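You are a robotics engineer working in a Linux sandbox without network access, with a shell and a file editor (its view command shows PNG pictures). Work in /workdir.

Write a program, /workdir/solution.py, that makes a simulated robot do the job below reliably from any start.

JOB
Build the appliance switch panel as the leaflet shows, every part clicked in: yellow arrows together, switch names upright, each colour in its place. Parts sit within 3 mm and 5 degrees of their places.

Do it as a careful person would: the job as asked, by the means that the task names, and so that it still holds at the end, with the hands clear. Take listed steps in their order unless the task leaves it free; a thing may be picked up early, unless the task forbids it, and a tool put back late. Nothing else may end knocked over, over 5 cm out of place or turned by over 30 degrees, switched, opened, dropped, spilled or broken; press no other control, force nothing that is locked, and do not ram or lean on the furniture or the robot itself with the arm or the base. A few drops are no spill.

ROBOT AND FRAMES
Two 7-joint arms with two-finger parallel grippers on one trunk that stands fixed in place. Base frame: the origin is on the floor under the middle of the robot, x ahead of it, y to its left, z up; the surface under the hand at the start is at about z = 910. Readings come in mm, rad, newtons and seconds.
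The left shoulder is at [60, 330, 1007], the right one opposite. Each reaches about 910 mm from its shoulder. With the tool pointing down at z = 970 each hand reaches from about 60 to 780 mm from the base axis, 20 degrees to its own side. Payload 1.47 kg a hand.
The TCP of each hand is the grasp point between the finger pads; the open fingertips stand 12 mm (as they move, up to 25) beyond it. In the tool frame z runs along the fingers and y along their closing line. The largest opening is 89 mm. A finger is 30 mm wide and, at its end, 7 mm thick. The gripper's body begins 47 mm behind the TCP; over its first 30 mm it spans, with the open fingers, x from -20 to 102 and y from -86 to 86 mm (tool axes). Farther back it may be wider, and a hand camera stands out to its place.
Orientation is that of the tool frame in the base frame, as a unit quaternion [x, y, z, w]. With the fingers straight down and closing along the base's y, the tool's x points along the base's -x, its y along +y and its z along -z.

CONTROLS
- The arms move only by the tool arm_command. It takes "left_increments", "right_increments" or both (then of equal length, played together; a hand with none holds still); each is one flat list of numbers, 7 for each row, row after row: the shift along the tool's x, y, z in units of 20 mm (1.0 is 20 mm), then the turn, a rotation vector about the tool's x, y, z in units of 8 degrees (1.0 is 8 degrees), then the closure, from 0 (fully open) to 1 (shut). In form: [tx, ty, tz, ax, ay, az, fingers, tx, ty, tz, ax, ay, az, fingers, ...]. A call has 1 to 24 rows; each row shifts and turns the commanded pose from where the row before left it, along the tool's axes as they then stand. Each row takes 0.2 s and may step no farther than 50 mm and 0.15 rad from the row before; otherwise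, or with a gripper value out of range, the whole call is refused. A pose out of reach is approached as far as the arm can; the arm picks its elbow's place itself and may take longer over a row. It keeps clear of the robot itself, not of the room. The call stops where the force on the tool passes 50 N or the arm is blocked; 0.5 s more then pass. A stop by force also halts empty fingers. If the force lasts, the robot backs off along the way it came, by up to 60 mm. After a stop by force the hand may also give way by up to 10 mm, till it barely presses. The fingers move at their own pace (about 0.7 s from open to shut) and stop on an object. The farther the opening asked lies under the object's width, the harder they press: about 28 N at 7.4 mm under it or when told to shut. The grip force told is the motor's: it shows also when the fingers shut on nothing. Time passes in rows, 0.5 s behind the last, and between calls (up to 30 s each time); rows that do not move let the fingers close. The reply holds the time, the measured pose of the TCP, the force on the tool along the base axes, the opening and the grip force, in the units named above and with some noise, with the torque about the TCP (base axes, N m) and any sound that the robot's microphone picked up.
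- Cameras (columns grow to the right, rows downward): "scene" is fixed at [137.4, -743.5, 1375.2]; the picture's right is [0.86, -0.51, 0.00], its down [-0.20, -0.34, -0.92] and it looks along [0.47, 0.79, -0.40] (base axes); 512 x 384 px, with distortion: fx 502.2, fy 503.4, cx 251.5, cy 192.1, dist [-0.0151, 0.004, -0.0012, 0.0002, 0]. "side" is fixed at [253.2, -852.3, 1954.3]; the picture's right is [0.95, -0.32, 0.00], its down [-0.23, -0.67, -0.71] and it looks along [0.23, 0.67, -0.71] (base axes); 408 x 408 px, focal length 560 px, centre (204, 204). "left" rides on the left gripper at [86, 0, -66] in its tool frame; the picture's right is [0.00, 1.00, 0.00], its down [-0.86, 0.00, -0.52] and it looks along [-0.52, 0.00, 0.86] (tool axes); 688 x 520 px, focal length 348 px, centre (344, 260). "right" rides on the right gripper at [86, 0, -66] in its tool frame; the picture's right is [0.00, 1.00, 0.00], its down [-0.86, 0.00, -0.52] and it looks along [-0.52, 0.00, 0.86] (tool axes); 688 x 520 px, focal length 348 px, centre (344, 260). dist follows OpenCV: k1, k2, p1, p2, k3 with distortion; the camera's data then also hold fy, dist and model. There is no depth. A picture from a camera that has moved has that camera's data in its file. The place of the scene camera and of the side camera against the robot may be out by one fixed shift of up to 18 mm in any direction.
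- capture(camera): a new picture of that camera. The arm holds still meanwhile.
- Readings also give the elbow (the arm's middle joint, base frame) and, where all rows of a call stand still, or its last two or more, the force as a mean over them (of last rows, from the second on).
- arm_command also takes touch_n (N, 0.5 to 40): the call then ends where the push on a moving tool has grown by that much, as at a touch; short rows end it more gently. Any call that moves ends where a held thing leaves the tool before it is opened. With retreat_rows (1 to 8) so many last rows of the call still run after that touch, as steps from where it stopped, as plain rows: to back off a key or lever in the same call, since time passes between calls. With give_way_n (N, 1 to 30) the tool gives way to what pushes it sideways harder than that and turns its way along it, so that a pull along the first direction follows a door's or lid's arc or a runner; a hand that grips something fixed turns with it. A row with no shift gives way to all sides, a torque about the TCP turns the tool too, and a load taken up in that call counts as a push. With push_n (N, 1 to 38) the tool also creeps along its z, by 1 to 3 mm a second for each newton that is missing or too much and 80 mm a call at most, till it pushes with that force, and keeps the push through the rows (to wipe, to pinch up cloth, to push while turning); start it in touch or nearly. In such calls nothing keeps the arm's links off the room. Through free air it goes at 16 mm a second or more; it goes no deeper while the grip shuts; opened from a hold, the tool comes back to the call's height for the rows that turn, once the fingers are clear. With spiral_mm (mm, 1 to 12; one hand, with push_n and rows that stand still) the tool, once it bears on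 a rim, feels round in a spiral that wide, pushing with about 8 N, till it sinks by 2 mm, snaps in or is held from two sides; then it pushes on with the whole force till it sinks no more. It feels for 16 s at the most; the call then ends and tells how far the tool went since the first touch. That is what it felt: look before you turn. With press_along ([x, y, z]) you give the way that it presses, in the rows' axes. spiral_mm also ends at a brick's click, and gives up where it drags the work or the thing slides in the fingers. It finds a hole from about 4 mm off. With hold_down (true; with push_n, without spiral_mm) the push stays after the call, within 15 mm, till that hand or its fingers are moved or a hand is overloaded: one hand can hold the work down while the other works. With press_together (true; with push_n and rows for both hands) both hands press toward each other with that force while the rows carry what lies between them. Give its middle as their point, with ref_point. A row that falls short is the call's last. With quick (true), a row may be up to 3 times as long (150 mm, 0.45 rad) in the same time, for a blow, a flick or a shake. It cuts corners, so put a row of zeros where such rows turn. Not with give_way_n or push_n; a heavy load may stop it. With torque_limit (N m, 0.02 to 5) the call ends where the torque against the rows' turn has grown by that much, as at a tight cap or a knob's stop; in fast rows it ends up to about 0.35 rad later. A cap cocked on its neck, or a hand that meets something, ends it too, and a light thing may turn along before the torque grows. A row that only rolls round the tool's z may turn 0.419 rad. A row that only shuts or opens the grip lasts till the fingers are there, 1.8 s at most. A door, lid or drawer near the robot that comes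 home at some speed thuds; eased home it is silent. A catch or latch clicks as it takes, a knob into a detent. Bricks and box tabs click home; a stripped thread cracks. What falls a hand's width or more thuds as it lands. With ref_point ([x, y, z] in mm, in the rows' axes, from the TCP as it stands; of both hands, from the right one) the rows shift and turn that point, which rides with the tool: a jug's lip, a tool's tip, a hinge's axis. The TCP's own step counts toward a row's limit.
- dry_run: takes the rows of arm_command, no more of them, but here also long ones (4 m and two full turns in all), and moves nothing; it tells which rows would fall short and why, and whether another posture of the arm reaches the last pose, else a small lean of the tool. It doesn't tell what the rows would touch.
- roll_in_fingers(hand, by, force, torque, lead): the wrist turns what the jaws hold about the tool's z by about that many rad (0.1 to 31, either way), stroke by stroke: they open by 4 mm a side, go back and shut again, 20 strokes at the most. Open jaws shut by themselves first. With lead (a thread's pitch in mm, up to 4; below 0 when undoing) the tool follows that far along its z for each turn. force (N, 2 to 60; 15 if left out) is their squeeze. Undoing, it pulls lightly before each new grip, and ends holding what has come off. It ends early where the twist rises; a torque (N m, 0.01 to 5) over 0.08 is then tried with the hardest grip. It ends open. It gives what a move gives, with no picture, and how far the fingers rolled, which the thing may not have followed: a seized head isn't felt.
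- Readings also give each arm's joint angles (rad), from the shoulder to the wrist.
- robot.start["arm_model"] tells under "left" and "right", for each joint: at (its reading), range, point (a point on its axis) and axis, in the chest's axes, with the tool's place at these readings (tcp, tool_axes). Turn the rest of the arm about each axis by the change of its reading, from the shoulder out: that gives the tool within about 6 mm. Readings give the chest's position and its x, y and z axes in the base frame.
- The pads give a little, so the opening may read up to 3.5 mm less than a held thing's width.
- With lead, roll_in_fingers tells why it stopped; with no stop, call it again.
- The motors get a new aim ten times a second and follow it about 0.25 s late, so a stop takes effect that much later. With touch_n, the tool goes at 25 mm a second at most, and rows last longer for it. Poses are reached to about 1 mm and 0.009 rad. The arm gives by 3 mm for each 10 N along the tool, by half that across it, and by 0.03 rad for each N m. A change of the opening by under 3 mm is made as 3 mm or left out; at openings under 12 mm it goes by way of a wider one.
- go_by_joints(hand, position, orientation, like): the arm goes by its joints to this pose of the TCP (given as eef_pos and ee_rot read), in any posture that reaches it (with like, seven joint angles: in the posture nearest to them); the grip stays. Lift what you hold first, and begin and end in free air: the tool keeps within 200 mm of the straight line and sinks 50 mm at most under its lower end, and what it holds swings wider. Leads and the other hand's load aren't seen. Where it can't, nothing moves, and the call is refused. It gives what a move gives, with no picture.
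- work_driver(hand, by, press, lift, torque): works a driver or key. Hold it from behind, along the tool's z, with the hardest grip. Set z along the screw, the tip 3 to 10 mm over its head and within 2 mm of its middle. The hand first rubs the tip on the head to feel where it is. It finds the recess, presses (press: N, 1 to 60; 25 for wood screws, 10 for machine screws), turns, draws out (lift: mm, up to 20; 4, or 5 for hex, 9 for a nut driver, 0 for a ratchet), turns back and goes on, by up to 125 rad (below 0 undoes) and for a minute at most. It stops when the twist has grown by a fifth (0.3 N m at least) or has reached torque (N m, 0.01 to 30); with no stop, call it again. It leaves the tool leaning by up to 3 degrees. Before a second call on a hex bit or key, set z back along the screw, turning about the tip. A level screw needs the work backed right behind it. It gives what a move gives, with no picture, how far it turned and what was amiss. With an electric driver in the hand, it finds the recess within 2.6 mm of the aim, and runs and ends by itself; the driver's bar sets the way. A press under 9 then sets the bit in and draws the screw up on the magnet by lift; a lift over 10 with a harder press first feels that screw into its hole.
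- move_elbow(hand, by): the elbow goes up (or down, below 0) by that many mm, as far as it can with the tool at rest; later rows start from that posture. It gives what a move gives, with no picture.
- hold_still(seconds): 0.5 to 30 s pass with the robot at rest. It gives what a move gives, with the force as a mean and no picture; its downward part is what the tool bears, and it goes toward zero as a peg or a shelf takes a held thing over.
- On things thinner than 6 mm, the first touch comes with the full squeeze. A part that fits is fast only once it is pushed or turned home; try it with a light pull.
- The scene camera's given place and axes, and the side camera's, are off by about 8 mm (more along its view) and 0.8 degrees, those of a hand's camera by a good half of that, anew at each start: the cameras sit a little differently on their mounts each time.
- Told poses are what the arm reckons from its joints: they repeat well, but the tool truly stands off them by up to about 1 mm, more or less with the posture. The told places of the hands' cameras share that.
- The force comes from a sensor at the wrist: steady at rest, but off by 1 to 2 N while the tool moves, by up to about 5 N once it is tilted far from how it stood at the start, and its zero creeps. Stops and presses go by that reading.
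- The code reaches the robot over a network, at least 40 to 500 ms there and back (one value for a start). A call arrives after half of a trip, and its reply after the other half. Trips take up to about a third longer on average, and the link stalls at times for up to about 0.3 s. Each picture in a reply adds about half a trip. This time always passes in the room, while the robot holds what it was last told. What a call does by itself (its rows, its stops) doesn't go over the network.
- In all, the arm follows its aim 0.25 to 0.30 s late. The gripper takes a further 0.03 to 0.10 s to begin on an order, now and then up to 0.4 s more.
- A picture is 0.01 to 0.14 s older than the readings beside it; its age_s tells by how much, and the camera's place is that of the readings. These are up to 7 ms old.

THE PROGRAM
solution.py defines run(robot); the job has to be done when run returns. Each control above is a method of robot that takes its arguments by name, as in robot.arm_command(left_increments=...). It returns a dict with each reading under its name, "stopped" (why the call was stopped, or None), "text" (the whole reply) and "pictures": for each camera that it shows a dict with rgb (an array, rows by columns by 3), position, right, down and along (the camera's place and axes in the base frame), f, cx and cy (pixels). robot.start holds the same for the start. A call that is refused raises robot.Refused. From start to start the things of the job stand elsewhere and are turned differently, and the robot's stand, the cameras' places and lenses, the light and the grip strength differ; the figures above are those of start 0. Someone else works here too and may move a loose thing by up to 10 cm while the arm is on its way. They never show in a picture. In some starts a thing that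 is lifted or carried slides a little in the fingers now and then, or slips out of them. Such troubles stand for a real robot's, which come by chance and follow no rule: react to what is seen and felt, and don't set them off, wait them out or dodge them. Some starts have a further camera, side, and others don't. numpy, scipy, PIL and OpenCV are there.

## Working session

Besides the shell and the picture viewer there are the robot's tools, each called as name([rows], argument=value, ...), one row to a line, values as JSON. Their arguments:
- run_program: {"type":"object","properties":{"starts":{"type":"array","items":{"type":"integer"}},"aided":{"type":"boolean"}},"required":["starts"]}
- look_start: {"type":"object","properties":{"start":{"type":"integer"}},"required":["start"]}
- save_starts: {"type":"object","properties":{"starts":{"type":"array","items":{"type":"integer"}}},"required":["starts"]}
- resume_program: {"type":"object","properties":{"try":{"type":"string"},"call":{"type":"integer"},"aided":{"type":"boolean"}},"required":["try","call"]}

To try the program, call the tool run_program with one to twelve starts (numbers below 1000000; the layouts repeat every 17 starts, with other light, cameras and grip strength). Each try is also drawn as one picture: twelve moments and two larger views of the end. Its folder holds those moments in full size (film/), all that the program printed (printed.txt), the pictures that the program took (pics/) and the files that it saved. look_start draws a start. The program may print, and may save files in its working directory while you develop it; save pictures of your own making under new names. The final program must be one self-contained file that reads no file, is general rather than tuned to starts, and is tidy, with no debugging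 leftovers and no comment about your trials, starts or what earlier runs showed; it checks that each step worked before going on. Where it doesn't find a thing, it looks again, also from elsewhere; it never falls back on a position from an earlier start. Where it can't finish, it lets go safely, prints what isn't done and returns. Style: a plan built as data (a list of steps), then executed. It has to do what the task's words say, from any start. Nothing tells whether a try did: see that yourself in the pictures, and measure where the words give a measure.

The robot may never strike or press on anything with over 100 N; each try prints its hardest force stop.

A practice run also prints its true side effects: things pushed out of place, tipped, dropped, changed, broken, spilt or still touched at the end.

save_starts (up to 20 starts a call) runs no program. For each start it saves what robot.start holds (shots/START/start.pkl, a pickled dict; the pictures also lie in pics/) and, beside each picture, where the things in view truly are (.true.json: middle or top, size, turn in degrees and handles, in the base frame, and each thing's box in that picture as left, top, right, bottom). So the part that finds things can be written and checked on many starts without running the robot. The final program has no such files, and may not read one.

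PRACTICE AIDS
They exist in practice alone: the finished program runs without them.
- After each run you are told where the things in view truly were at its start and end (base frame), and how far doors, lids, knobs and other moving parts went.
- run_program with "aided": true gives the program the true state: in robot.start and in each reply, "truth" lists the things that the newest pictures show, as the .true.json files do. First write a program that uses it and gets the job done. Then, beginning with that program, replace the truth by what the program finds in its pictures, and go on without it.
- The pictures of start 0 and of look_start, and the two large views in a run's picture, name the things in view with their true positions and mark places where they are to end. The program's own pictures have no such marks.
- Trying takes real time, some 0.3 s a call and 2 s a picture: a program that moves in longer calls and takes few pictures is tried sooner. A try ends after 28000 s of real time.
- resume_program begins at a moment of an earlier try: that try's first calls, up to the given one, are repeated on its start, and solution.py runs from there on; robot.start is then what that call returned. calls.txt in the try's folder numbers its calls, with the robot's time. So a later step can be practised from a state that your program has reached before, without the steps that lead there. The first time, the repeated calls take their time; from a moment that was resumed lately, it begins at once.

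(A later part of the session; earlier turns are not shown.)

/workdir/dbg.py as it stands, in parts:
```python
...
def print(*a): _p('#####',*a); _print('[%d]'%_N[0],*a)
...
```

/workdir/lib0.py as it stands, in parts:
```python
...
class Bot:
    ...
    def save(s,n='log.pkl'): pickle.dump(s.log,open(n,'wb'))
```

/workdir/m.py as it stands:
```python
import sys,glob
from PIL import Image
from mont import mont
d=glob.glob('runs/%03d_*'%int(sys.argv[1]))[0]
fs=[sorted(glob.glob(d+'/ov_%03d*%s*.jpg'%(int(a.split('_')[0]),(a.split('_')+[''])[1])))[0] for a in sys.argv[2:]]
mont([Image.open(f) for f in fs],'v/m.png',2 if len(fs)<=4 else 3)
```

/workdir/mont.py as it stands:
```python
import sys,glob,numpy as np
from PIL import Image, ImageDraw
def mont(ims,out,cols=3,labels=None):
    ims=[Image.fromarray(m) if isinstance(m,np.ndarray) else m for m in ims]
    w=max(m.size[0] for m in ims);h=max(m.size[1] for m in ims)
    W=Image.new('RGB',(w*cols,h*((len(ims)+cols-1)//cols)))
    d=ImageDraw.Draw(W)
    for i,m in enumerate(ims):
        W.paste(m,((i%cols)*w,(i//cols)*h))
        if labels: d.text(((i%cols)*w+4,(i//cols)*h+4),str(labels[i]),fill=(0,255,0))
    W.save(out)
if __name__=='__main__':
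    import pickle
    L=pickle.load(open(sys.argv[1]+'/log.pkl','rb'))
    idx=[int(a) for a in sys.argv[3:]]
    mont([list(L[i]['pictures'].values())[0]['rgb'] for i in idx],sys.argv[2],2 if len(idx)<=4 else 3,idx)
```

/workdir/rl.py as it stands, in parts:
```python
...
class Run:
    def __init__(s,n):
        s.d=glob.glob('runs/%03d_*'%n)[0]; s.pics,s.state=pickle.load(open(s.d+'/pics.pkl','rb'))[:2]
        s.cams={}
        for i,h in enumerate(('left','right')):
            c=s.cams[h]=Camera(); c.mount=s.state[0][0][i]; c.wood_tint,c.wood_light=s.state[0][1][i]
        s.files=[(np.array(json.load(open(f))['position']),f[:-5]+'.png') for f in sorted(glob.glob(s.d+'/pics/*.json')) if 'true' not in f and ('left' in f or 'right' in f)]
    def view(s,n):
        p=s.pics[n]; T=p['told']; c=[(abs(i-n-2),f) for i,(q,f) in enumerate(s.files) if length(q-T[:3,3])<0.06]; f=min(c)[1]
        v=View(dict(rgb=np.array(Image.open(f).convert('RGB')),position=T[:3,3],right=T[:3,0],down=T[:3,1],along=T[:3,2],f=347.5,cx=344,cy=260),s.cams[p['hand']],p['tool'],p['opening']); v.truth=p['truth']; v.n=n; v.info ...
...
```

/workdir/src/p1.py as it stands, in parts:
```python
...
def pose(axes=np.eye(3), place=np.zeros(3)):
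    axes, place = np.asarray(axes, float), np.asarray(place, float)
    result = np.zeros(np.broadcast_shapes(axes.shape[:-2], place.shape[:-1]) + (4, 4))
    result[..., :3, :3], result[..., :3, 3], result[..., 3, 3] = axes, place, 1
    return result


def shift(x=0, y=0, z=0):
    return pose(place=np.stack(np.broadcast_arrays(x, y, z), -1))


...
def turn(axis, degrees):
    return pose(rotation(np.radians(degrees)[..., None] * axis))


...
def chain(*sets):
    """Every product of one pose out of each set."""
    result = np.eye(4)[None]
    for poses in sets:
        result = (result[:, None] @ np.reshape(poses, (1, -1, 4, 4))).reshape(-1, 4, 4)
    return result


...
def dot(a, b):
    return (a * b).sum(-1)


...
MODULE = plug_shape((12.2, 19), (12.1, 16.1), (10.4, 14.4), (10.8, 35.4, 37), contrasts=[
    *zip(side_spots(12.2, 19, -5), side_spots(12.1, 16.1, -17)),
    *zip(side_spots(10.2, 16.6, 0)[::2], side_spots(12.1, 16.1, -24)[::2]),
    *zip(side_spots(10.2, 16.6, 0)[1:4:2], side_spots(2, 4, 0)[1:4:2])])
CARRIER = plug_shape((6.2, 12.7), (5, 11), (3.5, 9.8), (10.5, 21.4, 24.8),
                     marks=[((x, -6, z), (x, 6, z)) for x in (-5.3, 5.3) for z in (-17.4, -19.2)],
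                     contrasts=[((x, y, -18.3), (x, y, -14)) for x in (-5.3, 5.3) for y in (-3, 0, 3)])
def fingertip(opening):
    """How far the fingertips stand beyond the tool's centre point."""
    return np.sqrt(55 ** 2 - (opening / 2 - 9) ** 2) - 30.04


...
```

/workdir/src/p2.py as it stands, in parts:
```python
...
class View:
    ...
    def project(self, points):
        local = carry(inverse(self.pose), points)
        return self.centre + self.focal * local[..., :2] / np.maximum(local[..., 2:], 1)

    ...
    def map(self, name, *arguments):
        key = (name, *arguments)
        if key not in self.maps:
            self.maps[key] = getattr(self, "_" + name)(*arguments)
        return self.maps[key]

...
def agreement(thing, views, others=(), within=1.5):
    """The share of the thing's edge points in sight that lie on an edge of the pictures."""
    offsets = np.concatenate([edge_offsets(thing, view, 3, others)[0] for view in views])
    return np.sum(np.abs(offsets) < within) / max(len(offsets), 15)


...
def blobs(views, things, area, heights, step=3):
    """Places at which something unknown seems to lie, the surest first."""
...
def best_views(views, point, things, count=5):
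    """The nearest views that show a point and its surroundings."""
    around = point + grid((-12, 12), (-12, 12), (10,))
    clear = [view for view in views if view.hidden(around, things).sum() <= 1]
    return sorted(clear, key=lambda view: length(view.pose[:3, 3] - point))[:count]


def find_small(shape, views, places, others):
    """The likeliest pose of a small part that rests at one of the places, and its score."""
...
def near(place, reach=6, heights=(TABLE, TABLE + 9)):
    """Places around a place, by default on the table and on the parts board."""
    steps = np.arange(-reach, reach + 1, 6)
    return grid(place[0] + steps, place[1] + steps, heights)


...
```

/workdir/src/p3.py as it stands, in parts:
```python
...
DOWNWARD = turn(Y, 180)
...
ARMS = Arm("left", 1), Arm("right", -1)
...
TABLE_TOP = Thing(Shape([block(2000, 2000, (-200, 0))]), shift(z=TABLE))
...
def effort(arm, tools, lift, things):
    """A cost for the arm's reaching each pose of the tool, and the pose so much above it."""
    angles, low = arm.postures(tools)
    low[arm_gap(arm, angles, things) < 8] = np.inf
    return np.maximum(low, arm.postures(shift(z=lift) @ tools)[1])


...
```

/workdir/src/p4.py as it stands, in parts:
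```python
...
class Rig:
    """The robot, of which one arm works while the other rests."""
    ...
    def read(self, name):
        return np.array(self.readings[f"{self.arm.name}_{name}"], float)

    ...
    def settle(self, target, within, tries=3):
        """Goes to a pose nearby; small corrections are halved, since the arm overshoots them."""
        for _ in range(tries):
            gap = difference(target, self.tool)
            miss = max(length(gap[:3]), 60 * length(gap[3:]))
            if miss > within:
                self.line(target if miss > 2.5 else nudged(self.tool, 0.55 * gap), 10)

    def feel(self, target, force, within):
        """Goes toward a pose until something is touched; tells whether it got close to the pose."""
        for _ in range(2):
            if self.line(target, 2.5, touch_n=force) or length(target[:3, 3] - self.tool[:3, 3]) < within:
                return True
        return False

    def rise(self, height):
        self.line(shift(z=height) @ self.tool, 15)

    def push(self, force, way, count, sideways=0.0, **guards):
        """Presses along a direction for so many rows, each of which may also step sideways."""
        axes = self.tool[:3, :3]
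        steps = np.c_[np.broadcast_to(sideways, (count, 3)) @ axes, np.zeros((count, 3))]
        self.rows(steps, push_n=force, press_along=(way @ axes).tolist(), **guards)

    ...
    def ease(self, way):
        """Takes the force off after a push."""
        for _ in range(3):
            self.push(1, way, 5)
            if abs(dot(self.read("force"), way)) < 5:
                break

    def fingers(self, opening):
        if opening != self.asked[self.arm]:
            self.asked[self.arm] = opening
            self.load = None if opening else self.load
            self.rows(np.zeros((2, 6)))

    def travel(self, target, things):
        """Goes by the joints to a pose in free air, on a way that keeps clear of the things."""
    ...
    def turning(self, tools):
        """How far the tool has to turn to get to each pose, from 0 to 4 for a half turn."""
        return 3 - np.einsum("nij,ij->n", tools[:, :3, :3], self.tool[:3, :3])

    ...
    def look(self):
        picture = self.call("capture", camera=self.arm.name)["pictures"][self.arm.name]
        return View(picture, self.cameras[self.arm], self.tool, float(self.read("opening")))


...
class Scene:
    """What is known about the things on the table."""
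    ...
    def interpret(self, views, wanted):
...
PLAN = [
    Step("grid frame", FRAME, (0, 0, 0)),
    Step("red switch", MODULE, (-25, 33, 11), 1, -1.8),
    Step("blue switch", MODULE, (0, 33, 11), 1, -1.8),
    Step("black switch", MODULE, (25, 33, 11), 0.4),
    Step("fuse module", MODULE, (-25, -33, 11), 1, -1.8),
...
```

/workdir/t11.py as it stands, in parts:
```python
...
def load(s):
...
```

resume_program(try="runs/019_start35", call=318, aided=true)

```text
start 35: the program ran to its end; ended at 605 s after 1 calls; force stops 0; side effects: none; picture: runs/020_start35/film.png
truly, at the start (base frame, mm): back box block middle [601.0, -66.0, 961.0], turned -89.0 degrees; grid frame middle [572.0, 144.0, 935.0], turned -89.0 degrees; red switch module middle [751.0, 351.0, 922.0], turned 136.0 degrees; blue switch module middle [713.0, 113.0, 931.0], turned 95.0 degrees; black switch module middle [762.0, 36.0, 928.0], turned 1.0 degrees; fuse module middle [749.0, -199.0, 931.0], turned 17.0 degrees; fuse module middle [705.0, -258.0, 931.0], turned -101.0 degrees; fuse module middle [661.0, -415.0, 931.0], turned -20.0 degrees; face plate middle [581.0, -281.0, 938.0], turned -89.0 degrees; brown fuse carrier middle [619.0, 281.0, 931.0], turned 169.0 degrees; black fuse carrier middle [728.0, 232.0, 926.0], turned -32.0 degrees; red fuse carrier middle [611.0, 377.0, 917.0], turned 121.0 degrees; switch parts board middle [616.0, -66.0, 921.0], turned -89.0 degrees
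truly, at the end (base frame, mm): back box block middle [602.0, -67.0, 961.0], turned -89.0 degrees; grid frame middle [602.0, -67.0, 1002.0], turned -89.0 degrees; red switch module middle [634.0, -41.0, 998.0], turned -89.0 degrees; blue switch module middle [635.0, -66.0, 1000.0], turned -89.0 degrees; black switch module middle [763.0, 37.0, 928.0], turned 1.0 degrees; fuse module middle [749.0, -199.0, 931.0], turned 17.0 degrees; fuse module middle [705.0, -258.0, 931.0], turned -101.0 degrees; fuse module middle [661.0, -415.0, 931.0], turned -20.0 degrees; face plate middle [581.0, -281.0, 938.0], turned -89.0 degrees; brown fuse carrier middle [619.0, 281.0, 931.0], turned 169.0 degrees; black fuse carrier middle [729.0, 232.0, 926.0], turned -32.0 degrees; red fuse carrier middle [611.0, 377.0, 917.0], turned 121.0 degrees; switch parts board middle [617.0, -65.0, 921.0], turned -89.0 degrees; switch leaflet middle [961.0, -45.0, 1043.0], turned -87.0 degrees
[0] [inf inf]
[1] Traceback (most recent call last):
  File "solution.py", line 1715, in run
    try: _run(robot)
         ~~~~^^^^^^^
  File "solution.py", line 1597, in run
    rig.travel(shift(z=45)@tool,[TABLE_TOP])
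    ~~~~~~~~~~^^^^^^^^^^^^^^^^^^^^^^^^^^^^^^
  File "solution.py", line 1037, in travel
    raise Setback("there is no free way for the arm")
<run_path>.Setback: there is no free way for the arm

calls [1, 0] real 511
```

resume_program(try="runs/019_start37", call=448, aided=true)

```text
start 37: the program ran to its end; ended at 788 s after 20 calls; force stops 1, the hardest at 50 N; side effects: none; picture: runs/021_start37/film.png
truly, at the start (base frame, mm): back box block middle [456.0, 22.0, 960.0], turned -3.0 degrees; grid frame middle [521.0, 257.0, 935.0], turned -88.0 degrees; red switch module middle [652.0, 437.0, 922.0], turned 83.0 degrees; blue switch module middle [717.0, 84.0, 928.0], turned 3.0 degrees; black switch module middle [676.0, 215.0, 931.0], turned 50.0 degrees; fuse module middle [653.0, 38.0, 931.0], turned -14.0 degrees; fuse module middle [703.0, -157.0, 931.0], turned 120.0 degrees; fuse module middle [661.0, -321.0, 928.0], turned -88.0 degrees; face plate middle [537.0, -168.0, 938.0], turned -88.0 degrees; brown fuse carrier middle [507.0, 420.0, 921.0], turned 90.0 degrees; black fuse carrier middle [661.0, 362.0, 926.0], turned -144.0 degrees; red fuse carrier middle [600.0, 443.0, 917.0], turned -54.0 degrees; switch parts board middle [569.0, 48.0, 921.0], turned -88.0 degrees
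truly, at the end (base frame, mm): back box block middle [458.0, 21.0, 960.0], turned -2.0 degrees; grid frame middle [457.0, 21.0, 1000.0], turned -1.0 degrees; red switch module middle [433.0, 55.0, 996.0], turned -2.0 degrees; blue switch module middle [458.0, 54.0, 997.0], turned -2.0 degrees; black switch module middle [483.0, 53.0, 999.0], turned -2.0 degrees; fuse module middle [653.0, 38.0, 931.0], turned -14.0 degrees; fuse module middle [704.0, -158.0, 931.0], turned 120.0 degrees; fuse module middle [661.0, -322.0, 928.0], turned -88.0 degrees; face plate middle [538.0, -168.0, 938.0], turned -88.0 degrees; brown fuse carrier middle [507.0, 420.0, 921.0], turned 90.0 degrees; black fuse carrier middle [661.0, 362.0, 926.0], turned -144.0 degrees; red fuse carrier middle [600.0, 443.0, 917.0], turned -54.0 degrees; switch parts board middle [569.0, 48.0, 921.0], turned -88.0 degrees; switch leaflet middle [897.0, 88.0, 1043.0], turned -84.0 degrees
[0] [0.2 0.2]
[7] height 0.9825379025650772
calls [20, 2] real 932
```

```bash
cd /workdir && cat runs/021_start37/dbg.txt | cut -c1-260; ls runs/021_start37/pics
```

```text
 861 ##### [0.2 0.2]
 863     c1 r arm 2  [ 484.8   52.9 1065.3] F [ 0.1 -0.1  0. ] o 0.0   
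 867     c2 r go_   [ 484.6   76.1 1083. ] F [ 0.1 -0.3  0. ] o 0.0   dq 0.01
 868     c3 PIC 0
 870     c4 r arm 4  [ 484.4   76.2 1051.2] F [ 0.  -0.3  0.1] o 0.0   
 871     c5 r arm 1  [ 483.9   77.2 1050.8] F [ 0.1 -0.2  0.1] o 0.0   
 871     c6 r arm 1  [ 484.3   76.4 1049.9] F [-0.1 -0.3  0.4] o 0.0   
 876     c7 r arm 12 {'push_n': 6} [ 485.4   77.2 1039.4] F [-0.3 -0.4  5.6] o 0.0   
 876 ##### height 0.9825379025650772
 879     c8 r arm 5 {'push_n': 10} [ 485.4   77.4 1039.1] F [-0.5  0.2  9.8] o 0.0   
 885     c9 r arm 5 {'push_n': 14} [ 485.7   77.9 1038.8] F [-1.5 -1.  14.2] o 0.0   
 890     c10 r arm 5 {'push_n': 18} [ 485.8   78.3 1038.5] F [-0.8  0.3 17.6] o 0.0   
 895     c11 r arm 5 {'push_n': 22} [ 485.7   78.6 1038. ] F [ 0.2  0.  21.3] o 0.0   
 900     c12 r arm 5 {'push_n': 26} [ 485.6   79.1 1037.7] F [-0.7  0.7 26.4] o 0.0   
 906     c13 r arm 5 {'push_n': 30} [ 485.5   79.4 1037.7] F [-1.4 -0.4 30.9] o 0.0   
 911     c14 r arm 5 {'push_n': 34} [ 485.5   79.6 1037.6] F [-1.6  0.5 34.4] o 0.0   
 916     c15 r arm 5 {'push_n': 38} [ 485.5   79.9 1037.6] F [-2.   0.1 38.2] o 0.0   
 921     c16 r arm 5 {'push_n': 38} [ 485.8   80.2 1037.5] F [ 0.8  2.3 37. ] o 0.0   
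 926     c17 r arm 5 {'push_n': 1} [ 484.4   79.8 1038.4] F [-0.2  0.2  1.5] o 0.0 right hand): the force on the tool passed its limit at 50 N (the reading  
 929     c18 r arm 4  [ 484.3   79.3 1083.1] F [ 0.3 -0.4  0.1] o 0.0   
 931     c19 r arm 2  [ 484.3   79.4 1082.9] F [ 0.1 -0.6  0.2] o 88.8   
 932     c20 PIC 1
501_right.json
501_right.png
519_right.json
519_right.png
```

```bash
cd /workdir && python3 -c "
from PIL import Image
a=[Image.open('runs/021_start37/pics/%d_right.png'%n) for n in (501,519)]
im=Image.new('RGB',(1376,1040))
for i,x in enumerate(a):
    im.paste(x,(688*i,0)); im.paste(x.crop((172,130,516,390)).resize((688,520),Image.LANCZOS),(688*i,520))
im.save('v/m.png')"; tail -5 runs/021_start37/calls.txt
```

```text
464 782.9 s arm_command
465 784.2 s arm_command
466 785.8 s arm_command
467 787.5 s arm_command
468 787.6 s capture
```

View /workdir/v/m.png

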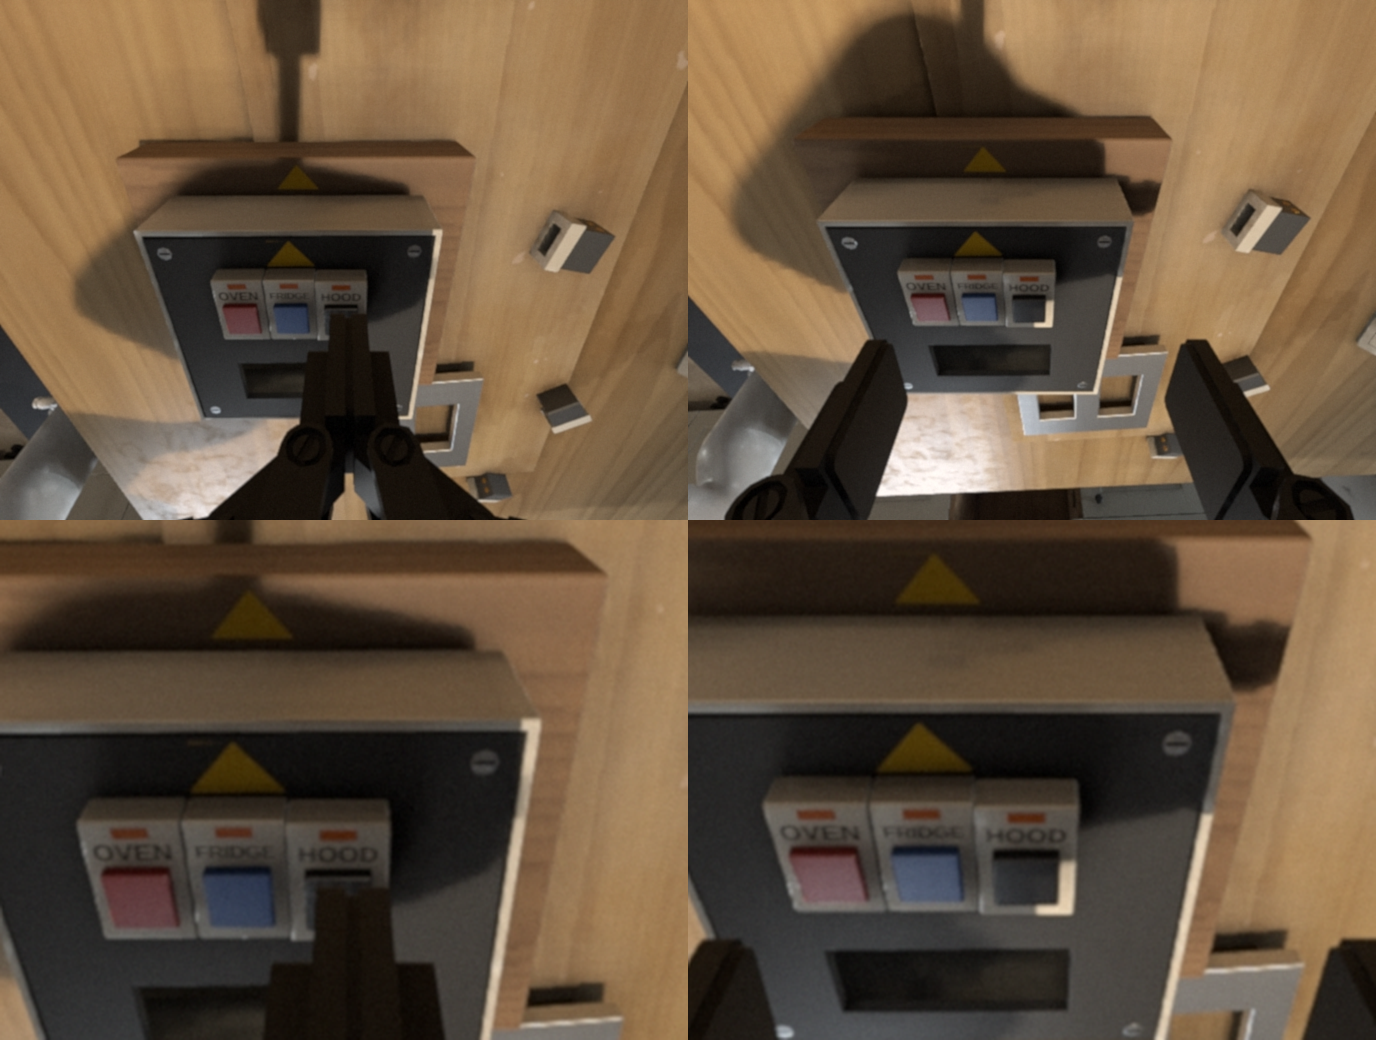

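```bash
cd /workdir && cat > x1.py <<'E'

def run(robot):
    rig=Rig(robot); rig.asked[rig.arm]=45
    P=rig.tool[:3,3]
    if P[0]>600: box=shift(601.8,-66.5,1004)@turn(Z,-89); seat=(0,33,11); lean=[-12,12]
    else: box=shift(458.6,21.8,1002.4)@turn(Z,-2)@turn(Y,-1.8); seat=(25,33,11); lean=[0]
    down=-box[:3,2]
    spot=box@shift(*seat)@shift(x=4.5,z=1.2)
    tools=chain(spot,shift(z=-6 if P[0]>600 else -8.5),turn(Y,lean),turn(Z,[0,180]),DOWNWARD,shift(z=-fingertip(38)))
    c=effort(rig.arm,tools,45,[TABLE_TOP])+0.1*rig.turning(tools); print(c)
    tool=tools[c.argmin()]
    rig.fingers(48)
    rig.travel(shift(z=45)@tool,[TABLE_TOP])
    rig.feel(tool,6,1.5); rig.settle(tool,0.5)
    rig.fingers(0)
    for f in (6,10,14,18,22,26,30,34,38,38):
        if rig.clicked: break
        F=rig.read('force'); lat=F-down*dot(F,down)
        rig.push(f,down,5,lat/5/5)
    rig.ease(down); rig.fingers(48); rig.rise(45); rig.fingers(89); rig.look()
E
cat src/p1.py src/p2.py src/p3.py src/p4.py x1.py dbg.py > solution.py
```

```text
(no output)
```

resume_program(try="runs/019_start37", call=448, aided=true)

```text
start 37: the program ran to its end; ended at 786 s after 19 calls; force stops 0; side effects: none; picture: runs/022_start37/film.png
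truly, at the start (base frame, mm): back box block middle [456.0, 22.0, 960.0], turned -3.0 degrees; grid frame middle [521.0, 257.0, 935.0], turned -88.0 degrees; red switch module middle [652.0, 437.0, 922.0], turned 83.0 degrees; blue switch module middle [717.0, 84.0, 928.0], turned 3.0 degrees; black switch module middle [676.0, 215.0, 931.0], turned 50.0 degrees; fuse module middle [653.0, 38.0, 931.0], turned -14.0 degrees; fuse module middle [703.0, -157.0, 931.0], turned 120.0 degrees; fuse module middle [661.0, -321.0, 928.0], turned -88.0 degrees; face plate middle [537.0, -168.0, 938.0], turned -88.0 degrees; brown fuse carrier middle [507.0, 420.0, 921.0], turned 90.0 degrees; black fuse carrier middle [661.0, 362.0, 926.0], turned -144.0 degrees; red fuse carrier middle [600.0, 443.0, 917.0], turned -54.0 degrees; switch parts board middle [569.0, 48.0, 921.0], turned -88.0 degrees
truly, at the end (base frame, mm): back box block middle [459.0, 22.0, 960.0], turned -2.0 degrees; grid frame middle [457.0, 22.0, 1000.0], turned -1.0 degrees; red switch module middle [433.0, 55.0, 996.0], turned -2.0 degrees; blue switch module middle [458.0, 55.0, 997.0], turned -2.0 degrees; black switch module middle [483.0, 54.0, 998.0], turned -2.0 degrees; fuse module middle [653.0, 38.0, 931.0], turned -14.0 degrees; fuse module middle [704.0, -158.0, 931.0], turned 120.0 degrees; fuse module middle [661.0, -322.0, 928.0], turned -88.0 degrees; face plate middle [538.0, -168.0, 938.0], turned -88.0 degrees; black fuse carrier middle [661.0, 362.0, 926.0], turned -144.0 degrees; red fuse carrier middle [600.0, 443.0, 917.0], turned -54.0 degrees; switch parts board middle [569.0, 48.0, 921.0], turned -88.0 degrees; switch leaflet middle [897.0, 88.0, 1043.0], turned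 -84.0 degrees
[0] [0.4 0. ]
calls [19, 1] real 56
```

resume_program(try="runs/019_start35", call=318, aided=true)

```text
start 35: the program ran to its end; ended at 639 s after 19 calls; force stops 0; side effects: none; picture: runs/023_start35/film.png
truly, at the start (base frame, mm): back box block middle [601.0, -66.0, 961.0], turned -89.0 degrees; grid frame middle [572.0, 144.0, 935.0], turned -89.0 degrees; red switch module middle [751.0, 351.0, 922.0], turned 136.0 degrees; blue switch module middle [713.0, 113.0, 931.0], turned 95.0 degrees; black switch module middle [762.0, 36.0, 928.0], turned 1.0 degrees; fuse module middle [749.0, -199.0, 931.0], turned 17.0 degrees; fuse module middle [705.0, -258.0, 931.0], turned -101.0 degrees; fuse module middle [661.0, -415.0, 931.0], turned -20.0 degrees; face plate middle [581.0, -281.0, 938.0], turned -89.0 degrees; brown fuse carrier middle [619.0, 281.0, 931.0], turned 169.0 degrees; black fuse carrier middle [728.0, 232.0, 926.0], turned -32.0 degrees; red fuse carrier middle [611.0, 377.0, 917.0], turned 121.0 degrees; switch parts board middle [616.0, -66.0, 921.0], turned -89.0 degrees
truly, at the end (base frame, mm): back box block middle [602.0, -67.0, 961.0], turned -89.0 degrees; grid frame middle [602.0, -67.0, 1002.0], turned -89.0 degrees; red switch module middle [634.0, -41.0, 998.0], turned -89.0 degrees; blue switch module middle [635.0, -66.0, 998.0], turned -89.0 degrees; black switch module middle [763.0, 37.0, 928.0], turned 1.0 degrees; fuse module middle [749.0, -199.0, 931.0], turned 17.0 degrees; fuse module middle [705.0, -258.0, 931.0], turned -101.0 degrees; fuse module middle [661.0, -415.0, 931.0], turned -20.0 degrees; face plate middle [581.0, -281.0, 938.0], turned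 -89.0 degrees; brown fuse carrier middle [619.0, 281.0, 931.0], turned 169.0 degrees; black fuse carrier middle [729.0, 232.0, 926.0], turned -32.0 degrees; red fuse carrier middle [611.0, 377.0, 917.0], turned 121.0 degrees; switch parts board middle [617.0, -65.0, 921.0], turned -89.0 degrees; switch leaflet middle [961.0, -45.0, 1043.0], turned -87.0 degrees
[0] [inf inf 0.5 0.1]
calls [19, 1] real 68
```

```bash
cd /workdir && cat runs/022_*/dbg.txt runs/023_*/dbg.txt| cut -c1-200
```

```text
   1 ##### [0.4 0. ]
   3     c1 r arm 2  [ 485.1   52.6 1065.3] F [ 0.1 -0.2  0.1] o 48.1   
   4     c2 r go_   [ 488.6   53.5 1076.2] F [ 0.1 -0.3  0.2] o 48.1   dq 0.04
   7     c3 r arm 19 {'touch_n': 6} [ 487.8   53.9 1030.2] F [ 0.1 -0.3  0.2] o 48.1   
   8     c4 r arm 1  [ 487.7   54.  1030.4] F [ 0.2 -0.3  0.2] o 48.1   
   9     c5 r arm 1  [ 488.1   53.6 1031.8] F [ 0.  -0.2  0.3] o 48.1   
  10     c6 r arm 1  [ 488.5   53.6 1030.9] F [-0.1  0.   0.2] o 48.1   
  13     c7 r arm 2  [ 488.5   53.6 1031.1] F [ 0.  -0.2  0.3] o 38.1   
  18     c8 r arm 5 {'push_n': 6} [ 489.    54.1 1030.9] F [-0.5 -0.9  6.5] o 38.1   
  23     c9 r arm 5 {'push_n': 10} [ 489.3   54.1 1030.6] F [-2.4 -3.  11.3] o 38.1   
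  27     c10 r arm 5 {'push_n': 14} [ 489.2   54.  1030.6] F [-0.7 -1.6 14.1] o 38.1   
  32     c11 r arm 5 {'push_n': 18} [ 489.3   54.1 1030.5] F [-3.  -3.2 18.5] o 38.1   
  37     c12 r arm 5 {'push_n': 22} [ 489.1   53.9 1030.4] F [-1.4 -1.6 21.7] o 38.1   
  40     c13 r arm 5 {'push_n': 26} [ 489.1   53.8 1030.3] F [-2.5 -2.3 26.5] o 38.1   
  44     c14 r arm 5 {'push_n': 30} [ 488.9   53.6 1029. ] F [-3.  -2.5 29.1] o 38.1  ['heard: snap'] 
  49     c15 r arm 5 {'push_n': 1} [ 488.6   53.4 1029.1] F [1.9 2.2 1. ] o 38.1   
  51     c16 r arm 2  [ 487.3   51.6 1026.6] F [ 0.  -0.4  0.2] o 48.1   
  53     c17 r arm 4  [ 487.5   51.4 1071.3] F [ 0.2 -0.2  0.2] o 48.1   
  55     c18 r arm 2  [ 487.5   51.2 1071.3] F [ 0.2 -0.4  0.2] o 88.8   
  56     c19 PIC 0
   1 ##### [inf inf 0.5 0.1]
   2     c1 r arm 2  [ 634.3  -67.8 1065.3] F [-0.3 -0.3  0.6] o 47.9   
   5     c2 r go_   [ 635.   -75.4 1078.6] F [-0.4 -0.1  0.7] o 47.9   dq 0.03
   8     c3 r arm 18 {'touch_n': 6} [ 634.6  -75.  1034.5] F [-0.5 -0.4  1. ] o 47.9   
   9     c4 r arm 1  [ 634.5  -75.  1033.4] F [-0.2 -0.2  1. ] o 47.9   
  10     c5 r arm 1  [ 635.3  -75.3 1034.2] F [-0.5  0.   0.5] o 47.9   
  12     c6 r arm 1  [ 635.4  -75.3 1034.2] F [-0.5  0.1  0.7] o 47.9   
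  15     c7 r arm 2  [ 635.1  -75.2 1033.7] F [-0.4 -0.3  0.8] o 38.1   
  20     c8 r arm 5 {'push_n': 6} [ 635.   -74.8 1033.5] F [-1.6 -1.   5.6] o 38.1   
  26     c9 r arm 5 {'push_n': 10} [ 634.9  -75.  1033.4] F [-1.5 -0.5  9.6] o 38.1   
  30     c10 r arm 5 {'push_n': 14} [ 634.6  -74.9 1033.3] F [-0.5 -0.7 14. ] o 38.1   
  35     c11 r arm 5 {'push_n': 18} [ 634.6  -74.8 1033.3] F [-1.7 -1.3 17.6] o 38.1   
  40     c12 r arm 5 {'push_n': 22} [ 634.7  -74.8 1033.1] F [-3.9 -2.5 22.4] o 38.1   
  46     c13 r arm 5 {'push_n': 26} [ 634.5  -75.2 1033.2] F [-1.6 -1.8 25.5] o 38.1   
  52     c14 r arm 5 {'push_n': 30} [ 634.3  -75.5 1031.7] F [-0.4 -0.7 28.1] o 38.1  ['heard: snap'] 
  57     c15 r arm 5 {'push_n': 1} [ 634.4  -75.3 1031.8] F [3.9 1.2 1. ] o 38.1   
  61     c16 r arm 2  [ 634.4  -75.3 1031.8] F [-0.5 -0.4  0.7] o 47.9   
  65     c17 r arm 4  [ 633.4  -76.5 1075.4] F [-0.5 -0.3  0.4] o 47.9   
  67     c18 r arm 2  [ 633.9  -75.6 1075.6] F [-0.4 -0.3  0.5] o 88.7   
  68     c19 PIC 0
```

```bash
cd /workdir && export OMP_NUM_THREADS=1 OPENBLAS_NUM_THREADS=1 && sed -i "s|s.d=glob.glob('runs/%03d_\*'%n)\[0\]|s.d=glob.glob('runs/%03d_*'%n if isinstance(n,int) else 'runs/'+n)[0]|" rl.py && sed -i "s|^d=glob.glob.*|d=glob.glob('runs/%03d_*'%int(sys.argv[1]) if sys.argv[1].isdigit() else 'runs/'+sys.argv[1])[0]|" m.py && cat > t20.py <<'E'
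from rl import *
R=Run('019_start35'); V=[R.view(i) for i in range(20)]
p=np.array([619,281,931.]); ims=[]
for v in V:
    q=v.project(p[None])[0]
    if 20<q[0]<668 and 20<q[1]<500:
        im=Image.fromarray(v.rgb).crop((int(q[0])-60,int(q[1])-60,int(q[0])+60,int(q[1])+60)).resize((300,300),Image.LANCZOS); ims.append(im)
        f=np.clip((v.map('foreign').astype(float)+1)*127,0,255).astype(np.uint8)
        ims.append(Image.fromarray(f).convert('RGB').crop((int(q[0])-60,int(q[1])-60,int(q[0])+60,int(q[1])+60)).resize((300,300)))
mont(ims[:24],'v/m.png',6)
t,s=find_small(CARRIER,best_views(V,p,[]),near(p),[]); print(t.middle,t.pose[:3,2],s,agreement(t,best_views(V,p,[])))
print(np.array(blobs(V,[],((560,700),(200,420)),(8,17))))
E
python3 t20.py
```

```text
[620.4 280.9 931.9] [ 0.2 -0.1 -1. ] 0.8938900079329809 0.6598173515981736
[[611. 377. 922.]
 [623. 200. 922.]
 [584. 200. 922.]
 [560. 200. 922.]
 [620. 284. 922.]
 [602. 215. 922.]]
```

View /workdir/v/m.png

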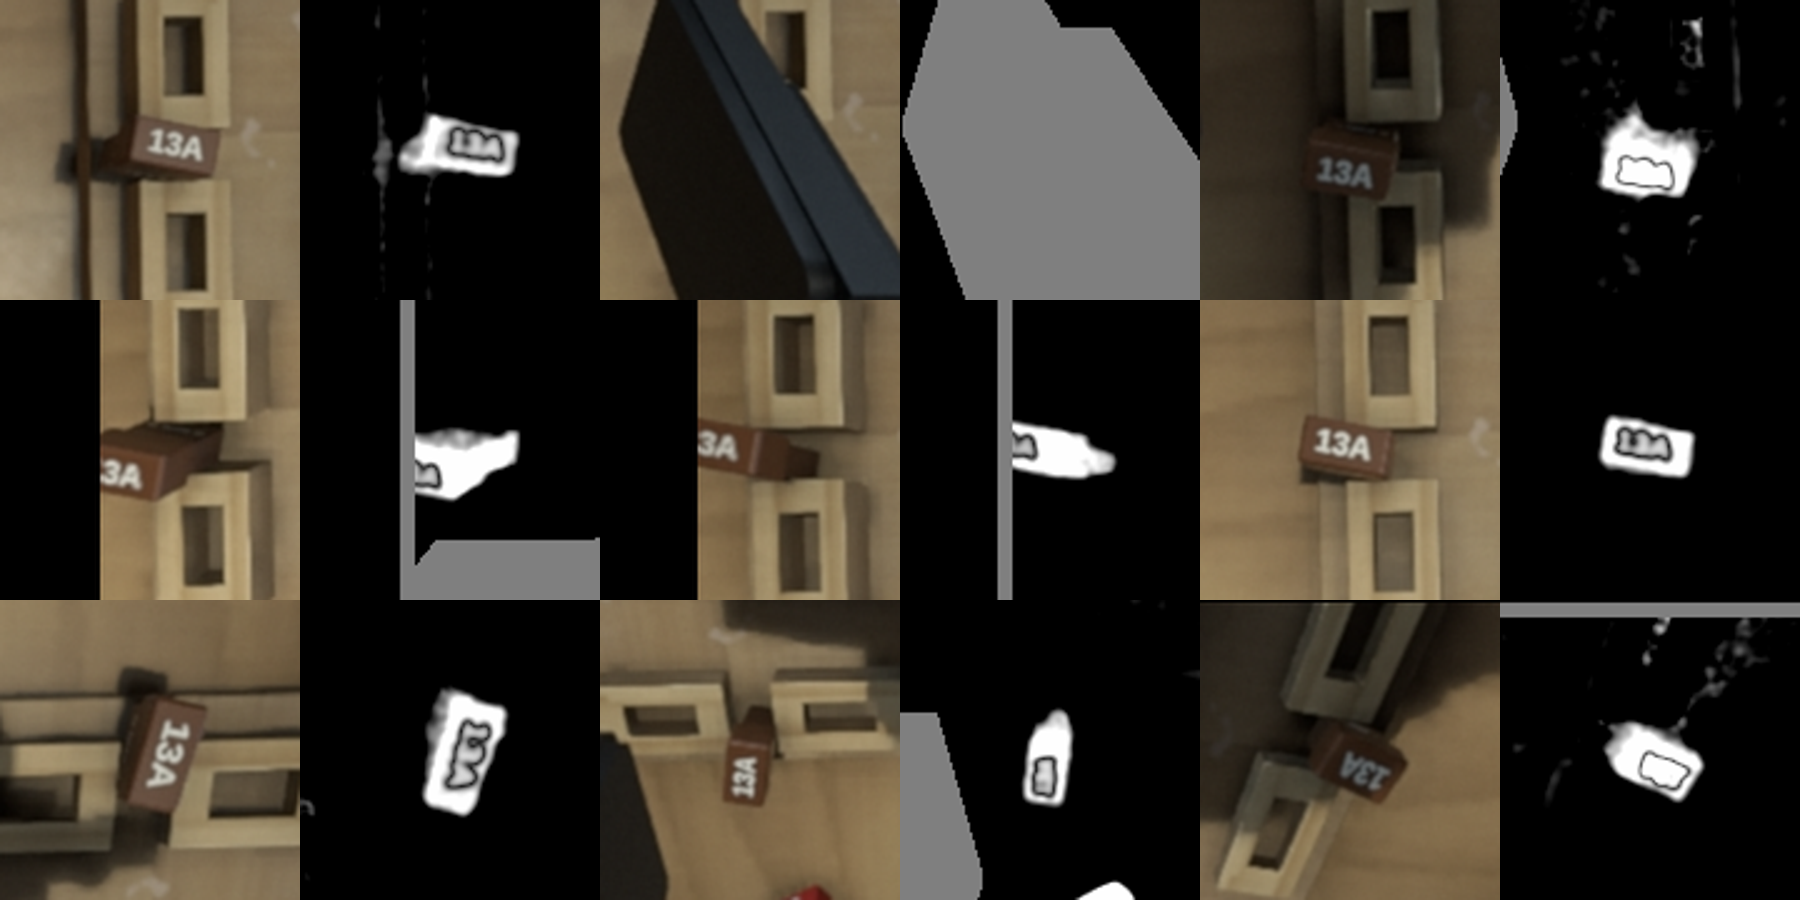

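```bash
cd /workdir && export OMP_NUM_THREADS=1 OPENBLAS_NUM_THREADS=1 && cat > t21.py <<'E'
from rl import *
R=Run('019_start35'); V=[R.view(i) for i in range(20)]
class G: cameras={a:R.cams[a.name] for a in ARMS}
for c in R.cams.values(): c.mount=np.eye(4)
_b=blobs
def blobs(*a,**k):
    r=_b(*a,**k); print('blobs',len(r),np.array(r)[:,:2].astype(int).tolist() if r else ''); return r
_f=find_small
def find_small(shape,*a):
    t,s=_f(shape,*a); print('   ','M' if shape is MODULE else 'C',t.middle,np.round(t.pose[:3,2],2),'%.2f'%s,'agr %.2f'%agreement(t,a[0],a[2])); return t,s
S=Scene(G); S.interpret(V,[s.shape for s in PLAN])
E
python3 t21.py; python3 - <<'E'
import pickle
P,S=pickle.load(open('/workdir/runs/018_start8/pics.pkl','rb'))[:2]
d={}
for p in P[-30:]:
    for t in p['truth']: d[t['name'],tuple(round(c/20) for c in t['centre'])]=t
for k,t in d.items():
    if t['centre'][2]>955: print(t['name'],t['centre'],t['yaw'])
E
ls v | head -50
```

```text
back box block [596.0, -29.0, 961.0] -71.0
grid frame [596.0, -29.0, 1002.0] -71.0
red switch module [620.0, 5.0, 998.0] -71.0
blue switch module [632.0, -19.0, 998.0] -71.0
black switch module [636.0, -42.0, 998.0] -71.0
fuse module [557.0, -16.0, 997.0] 108.0
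fuse module [573.0, -63.0, 997.0] 108.0
fuse module [565.0, -40.0, 997.0] 108.0
face plate [601.0, -30.0, 1046.0] 109.0
switch leaflet [909.0, 49.0, 1043.0] -87.0
back box block [596.0, -30.0, 961.0] -71.0
grid frame [596.0, -30.0, 1002.0] -71.0
blue switch module [628.0, -19.0, 998.0] -72.0
face plate [596.0, -30.0, 1009.0] 108.0
brown fuse carrier [315.0, 160.0, 968.0] 59.0
brown fuse carrier [562.0, -16.0, 1045.0] 109.0
brown fuse carrier [558.0, -16.0, 1014.0] 108.0
black fuse carrier [312.0, 156.0, 967.0] 60.0
black fuse carrier [570.0, -38.0, 1049.0] 107.0
face plate [596.0, -29.0, 1009.0] 108.0
black fuse carrier [566.0, -40.0, 1014.0] 108.0
red fuse carrier [315.0, -161.0, 959.0] -108.0
red fuse carrier [315.0, 162.0, 967.0] -101.0
red fuse carrier [579.0, -62.0, 1045.0] 108.0
a.png
a.txt
b.png
big0.pkl
big1.pkl
big10.pkl
big11.pkl
big12.pkl
big13.pkl
big14.pkl
big15.pkl
big16.pkl
big2.pkl
big3.pkl
big4.pkl
big5.pkl
big6.pkl
big7.pkl
big8.pkl
big9.pkl
m.png
scene0.pkl
scene1.pkl
scene10.pkl
scene11.pkl
scene12.pkl
scene13.pkl
scene14.pkl
scene15.pkl
scene16.pkl
scene2.pkl
scene3.pkl
scene4.pkl
scene5.pkl
scene6.pkl
scene7.pkl
scene8.pkl
scene9.pkl
small0.pkl
small1.pkl
small10.pkl
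small11.pkl
small12.pkl
small13.pkl
small14.pkl
small15.pkl
small16.pkl
small2.pkl
small3.pkl
small4.pkl
```

```bash
cd /workdir && export OMP_NUM_THREADS=1 OPENBLAS_NUM_THREADS=1 && sed -i 's/^S=Scene(G)/import rl; rl.blobs=blobs; rl.find_small=find_small\nS=Scene(G)/' t21.py && python3 t21.py; cat > t22.py <<'E'
from rl import *
R=Run('019_start35'); v=R.view(9)
Image.fromarray(v.rgb).resize((1376,1040),Image.LANCZOS).save('v/m.png')
E
python3 t22.py; ls *.png v/*.png
```

```text
blobs 24 [[746, -203], [704, -257], [710, 117], [659, -413], [749, 345], [611, 375], [770, 33], [728, 231], [749, -605], [725, -605], [701, -605], [632, -602], [677, -605], [608, -608], [770, 354], [674, -431], [656, -596], [257, 333], [257, 30], [584, -605], [254, 357], [728, 102], [560, -605], [770, -596]]
    M [ 749.1 -198.8  931.3] [-0.9 -0.3 -0. ] 1.19 agr 0.95
    M [ 704.5 -258.1  931.3] [ 0.2  1.  -0. ] 1.09 agr 0.97
    M [712.6 115.3 931.3] [ 0.1 -1.   0. ] 1.10 agr 0.90
    M [ 661.5 -415.2  931.1] [-0.9  0.3 -0. ] 1.15 agr 0.95
    M [748.9 351.3 922.6] [ 0.7 -0.7  0. ] 1.14 agr 0.88
    M [616.  378.3 921.6] [0.8 0.5 0.4] 0.17 agr 0.33
    M [763.6  36.2 927.7] [-0.9  0.2  0.3] 1.01 agr 0.91
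    M [721.1 231.5 918.4] [-0.9  0.4  0.1] 0.07 agr 0.39
    M [ 753.9 -608.4  928.3] [-1.   0.1  0.1] 0.06 agr 0.40
    M [ 726.8 -609.   938.8] [-0.  -0.6 -0.8] 0.29 agr 0.49
    M [ 703.5 -613.7  941.4] [ 1.  -0.   0.1] 0.29 agr 0.41
    M [ 621.2 -619.5  935. ] [ 0.   0.8 -0.6] 0.17 agr 0.52
    M [ 674.7 -614.7  940.1] [ 1.  -0.1  0. ] 0.34 agr 0.41
    M [751.  352.5 924. ] [ 0.7 -0.7  0.1] 0.83 agr 0.70
    M [ 661.5 -415.2  931. ] [-0.9  0.3 -0. ] 1.16 agr 0.95
    M [ 645.4 -608.   925.3] [-0.1  0.9 -0.3] -0.04 agr 0.30
    M [712.5 115.2 931.3] [ 0.1 -1.   0. ] 1.10 agr 0.89
    M [ 767.4 -602.3  932.5] [-0.6  0.7  0.4] 0.12 agr 0.45
blobs 24 [[611, 375], [728, 231], [755, -617], [731, -617], [707, -617], [623, -617], [779, -614], [860, -611], [836, -611], [812, -611], [683, -617], [599, -620], [647, -614], [230, -305], [230, 18], [230, 345], [230, 369], [575, -620], [230, 87], [239, 39], [230, -281], [230, -89], [230, -218], [230, 246]]
    C [610.7 377.3 916.4] [ 0.5 -0.8  0.3] 1.27 agr 0.85
    C [728.1 231.2 925.8] [-0.9  0.5  0. ] 1.10 agr 0.87
    C [ 727.1 -615.7  917.7] [0.1 0.5 0.8] 0.28 agr 0.49
    C [ 707.3 -613.7  920.6] [0.1 0.5 0.9] 0.39 agr 0.59
    C [ 620.9 -617.8  916. ] [-0.2  0.3  0.9] 0.39 agr 0.48
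    C [ 776.1 -616.7  916.3] [0.2 0.5 0.9] 0.37 agr 0.42
    C [ 862.7 -618.2  914.2] [0.2 0.5 0.8] 0.46 agr 0.36
    C [ 850.5 -615.1  918.4] [0.2 0.5 0.8] 0.34 agr 0.36
    C [ 814.3 -617.9  914.4] [0.2 0.5 0.8] 0.42 agr 0.50
    C [ 680.9 -604.4  934.6] [0.3 0.5 0.8] 0.39 agr 0.60
    C [ 640.9 -606.2  933.2] [0.2 0.4 0.9] 0.37 agr 0.49
blobs 24 [[755, -617], [731, -617], [707, -617], [623, -617], [779, -614], [860, -611], [836, -611], [812, -611], [683, -617], [599, -620], [647, -614], [230, -305], [230, 18], [230, 345], [230, 369], [575, -620], [230, 87], [239, 39], [230, -281], [230, -89], [230, -218], [230, 246], [230, -113], [230, -194]]
    C [ 724.5 -615.7  918. ] [0.1 0.5 0.9] 0.41 agr 0.44
    C [ 702.4 -615.1  918.5] [0.3 0.5 0.8] 0.39 agr 0.56
    C [ 622.6 -608.6  928.9] [-0.2  0.4  0.9] 0.38 agr 0.53
    C [ 776.4 -616.9  916. ] [0.  0.4 0.9] 0.35 agr 0.41
    C [ 865.9 -618.1  914.7] [0.1 0.6 0.8] 0.36 agr 0.38
    C [ 841.8 -616.7  916.4] [0.2 0.5 0.8] 0.38 agr 0.42
    C [ 818.6 -616.6  916.5] [0.2 0.5 0.8] 0.39 agr 0.49
    C [ 677.9 -609.   927.7] [0.2 0.5 0.8] 0.35 agr 0.58
    C [ 641.9 -614.7  921.2] [-0.3  0.3  0.9] 0.34 agr 0.41
v/a.png
v/b.png
v/m.pngls: cannot access '*.png': No such file or directory
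```

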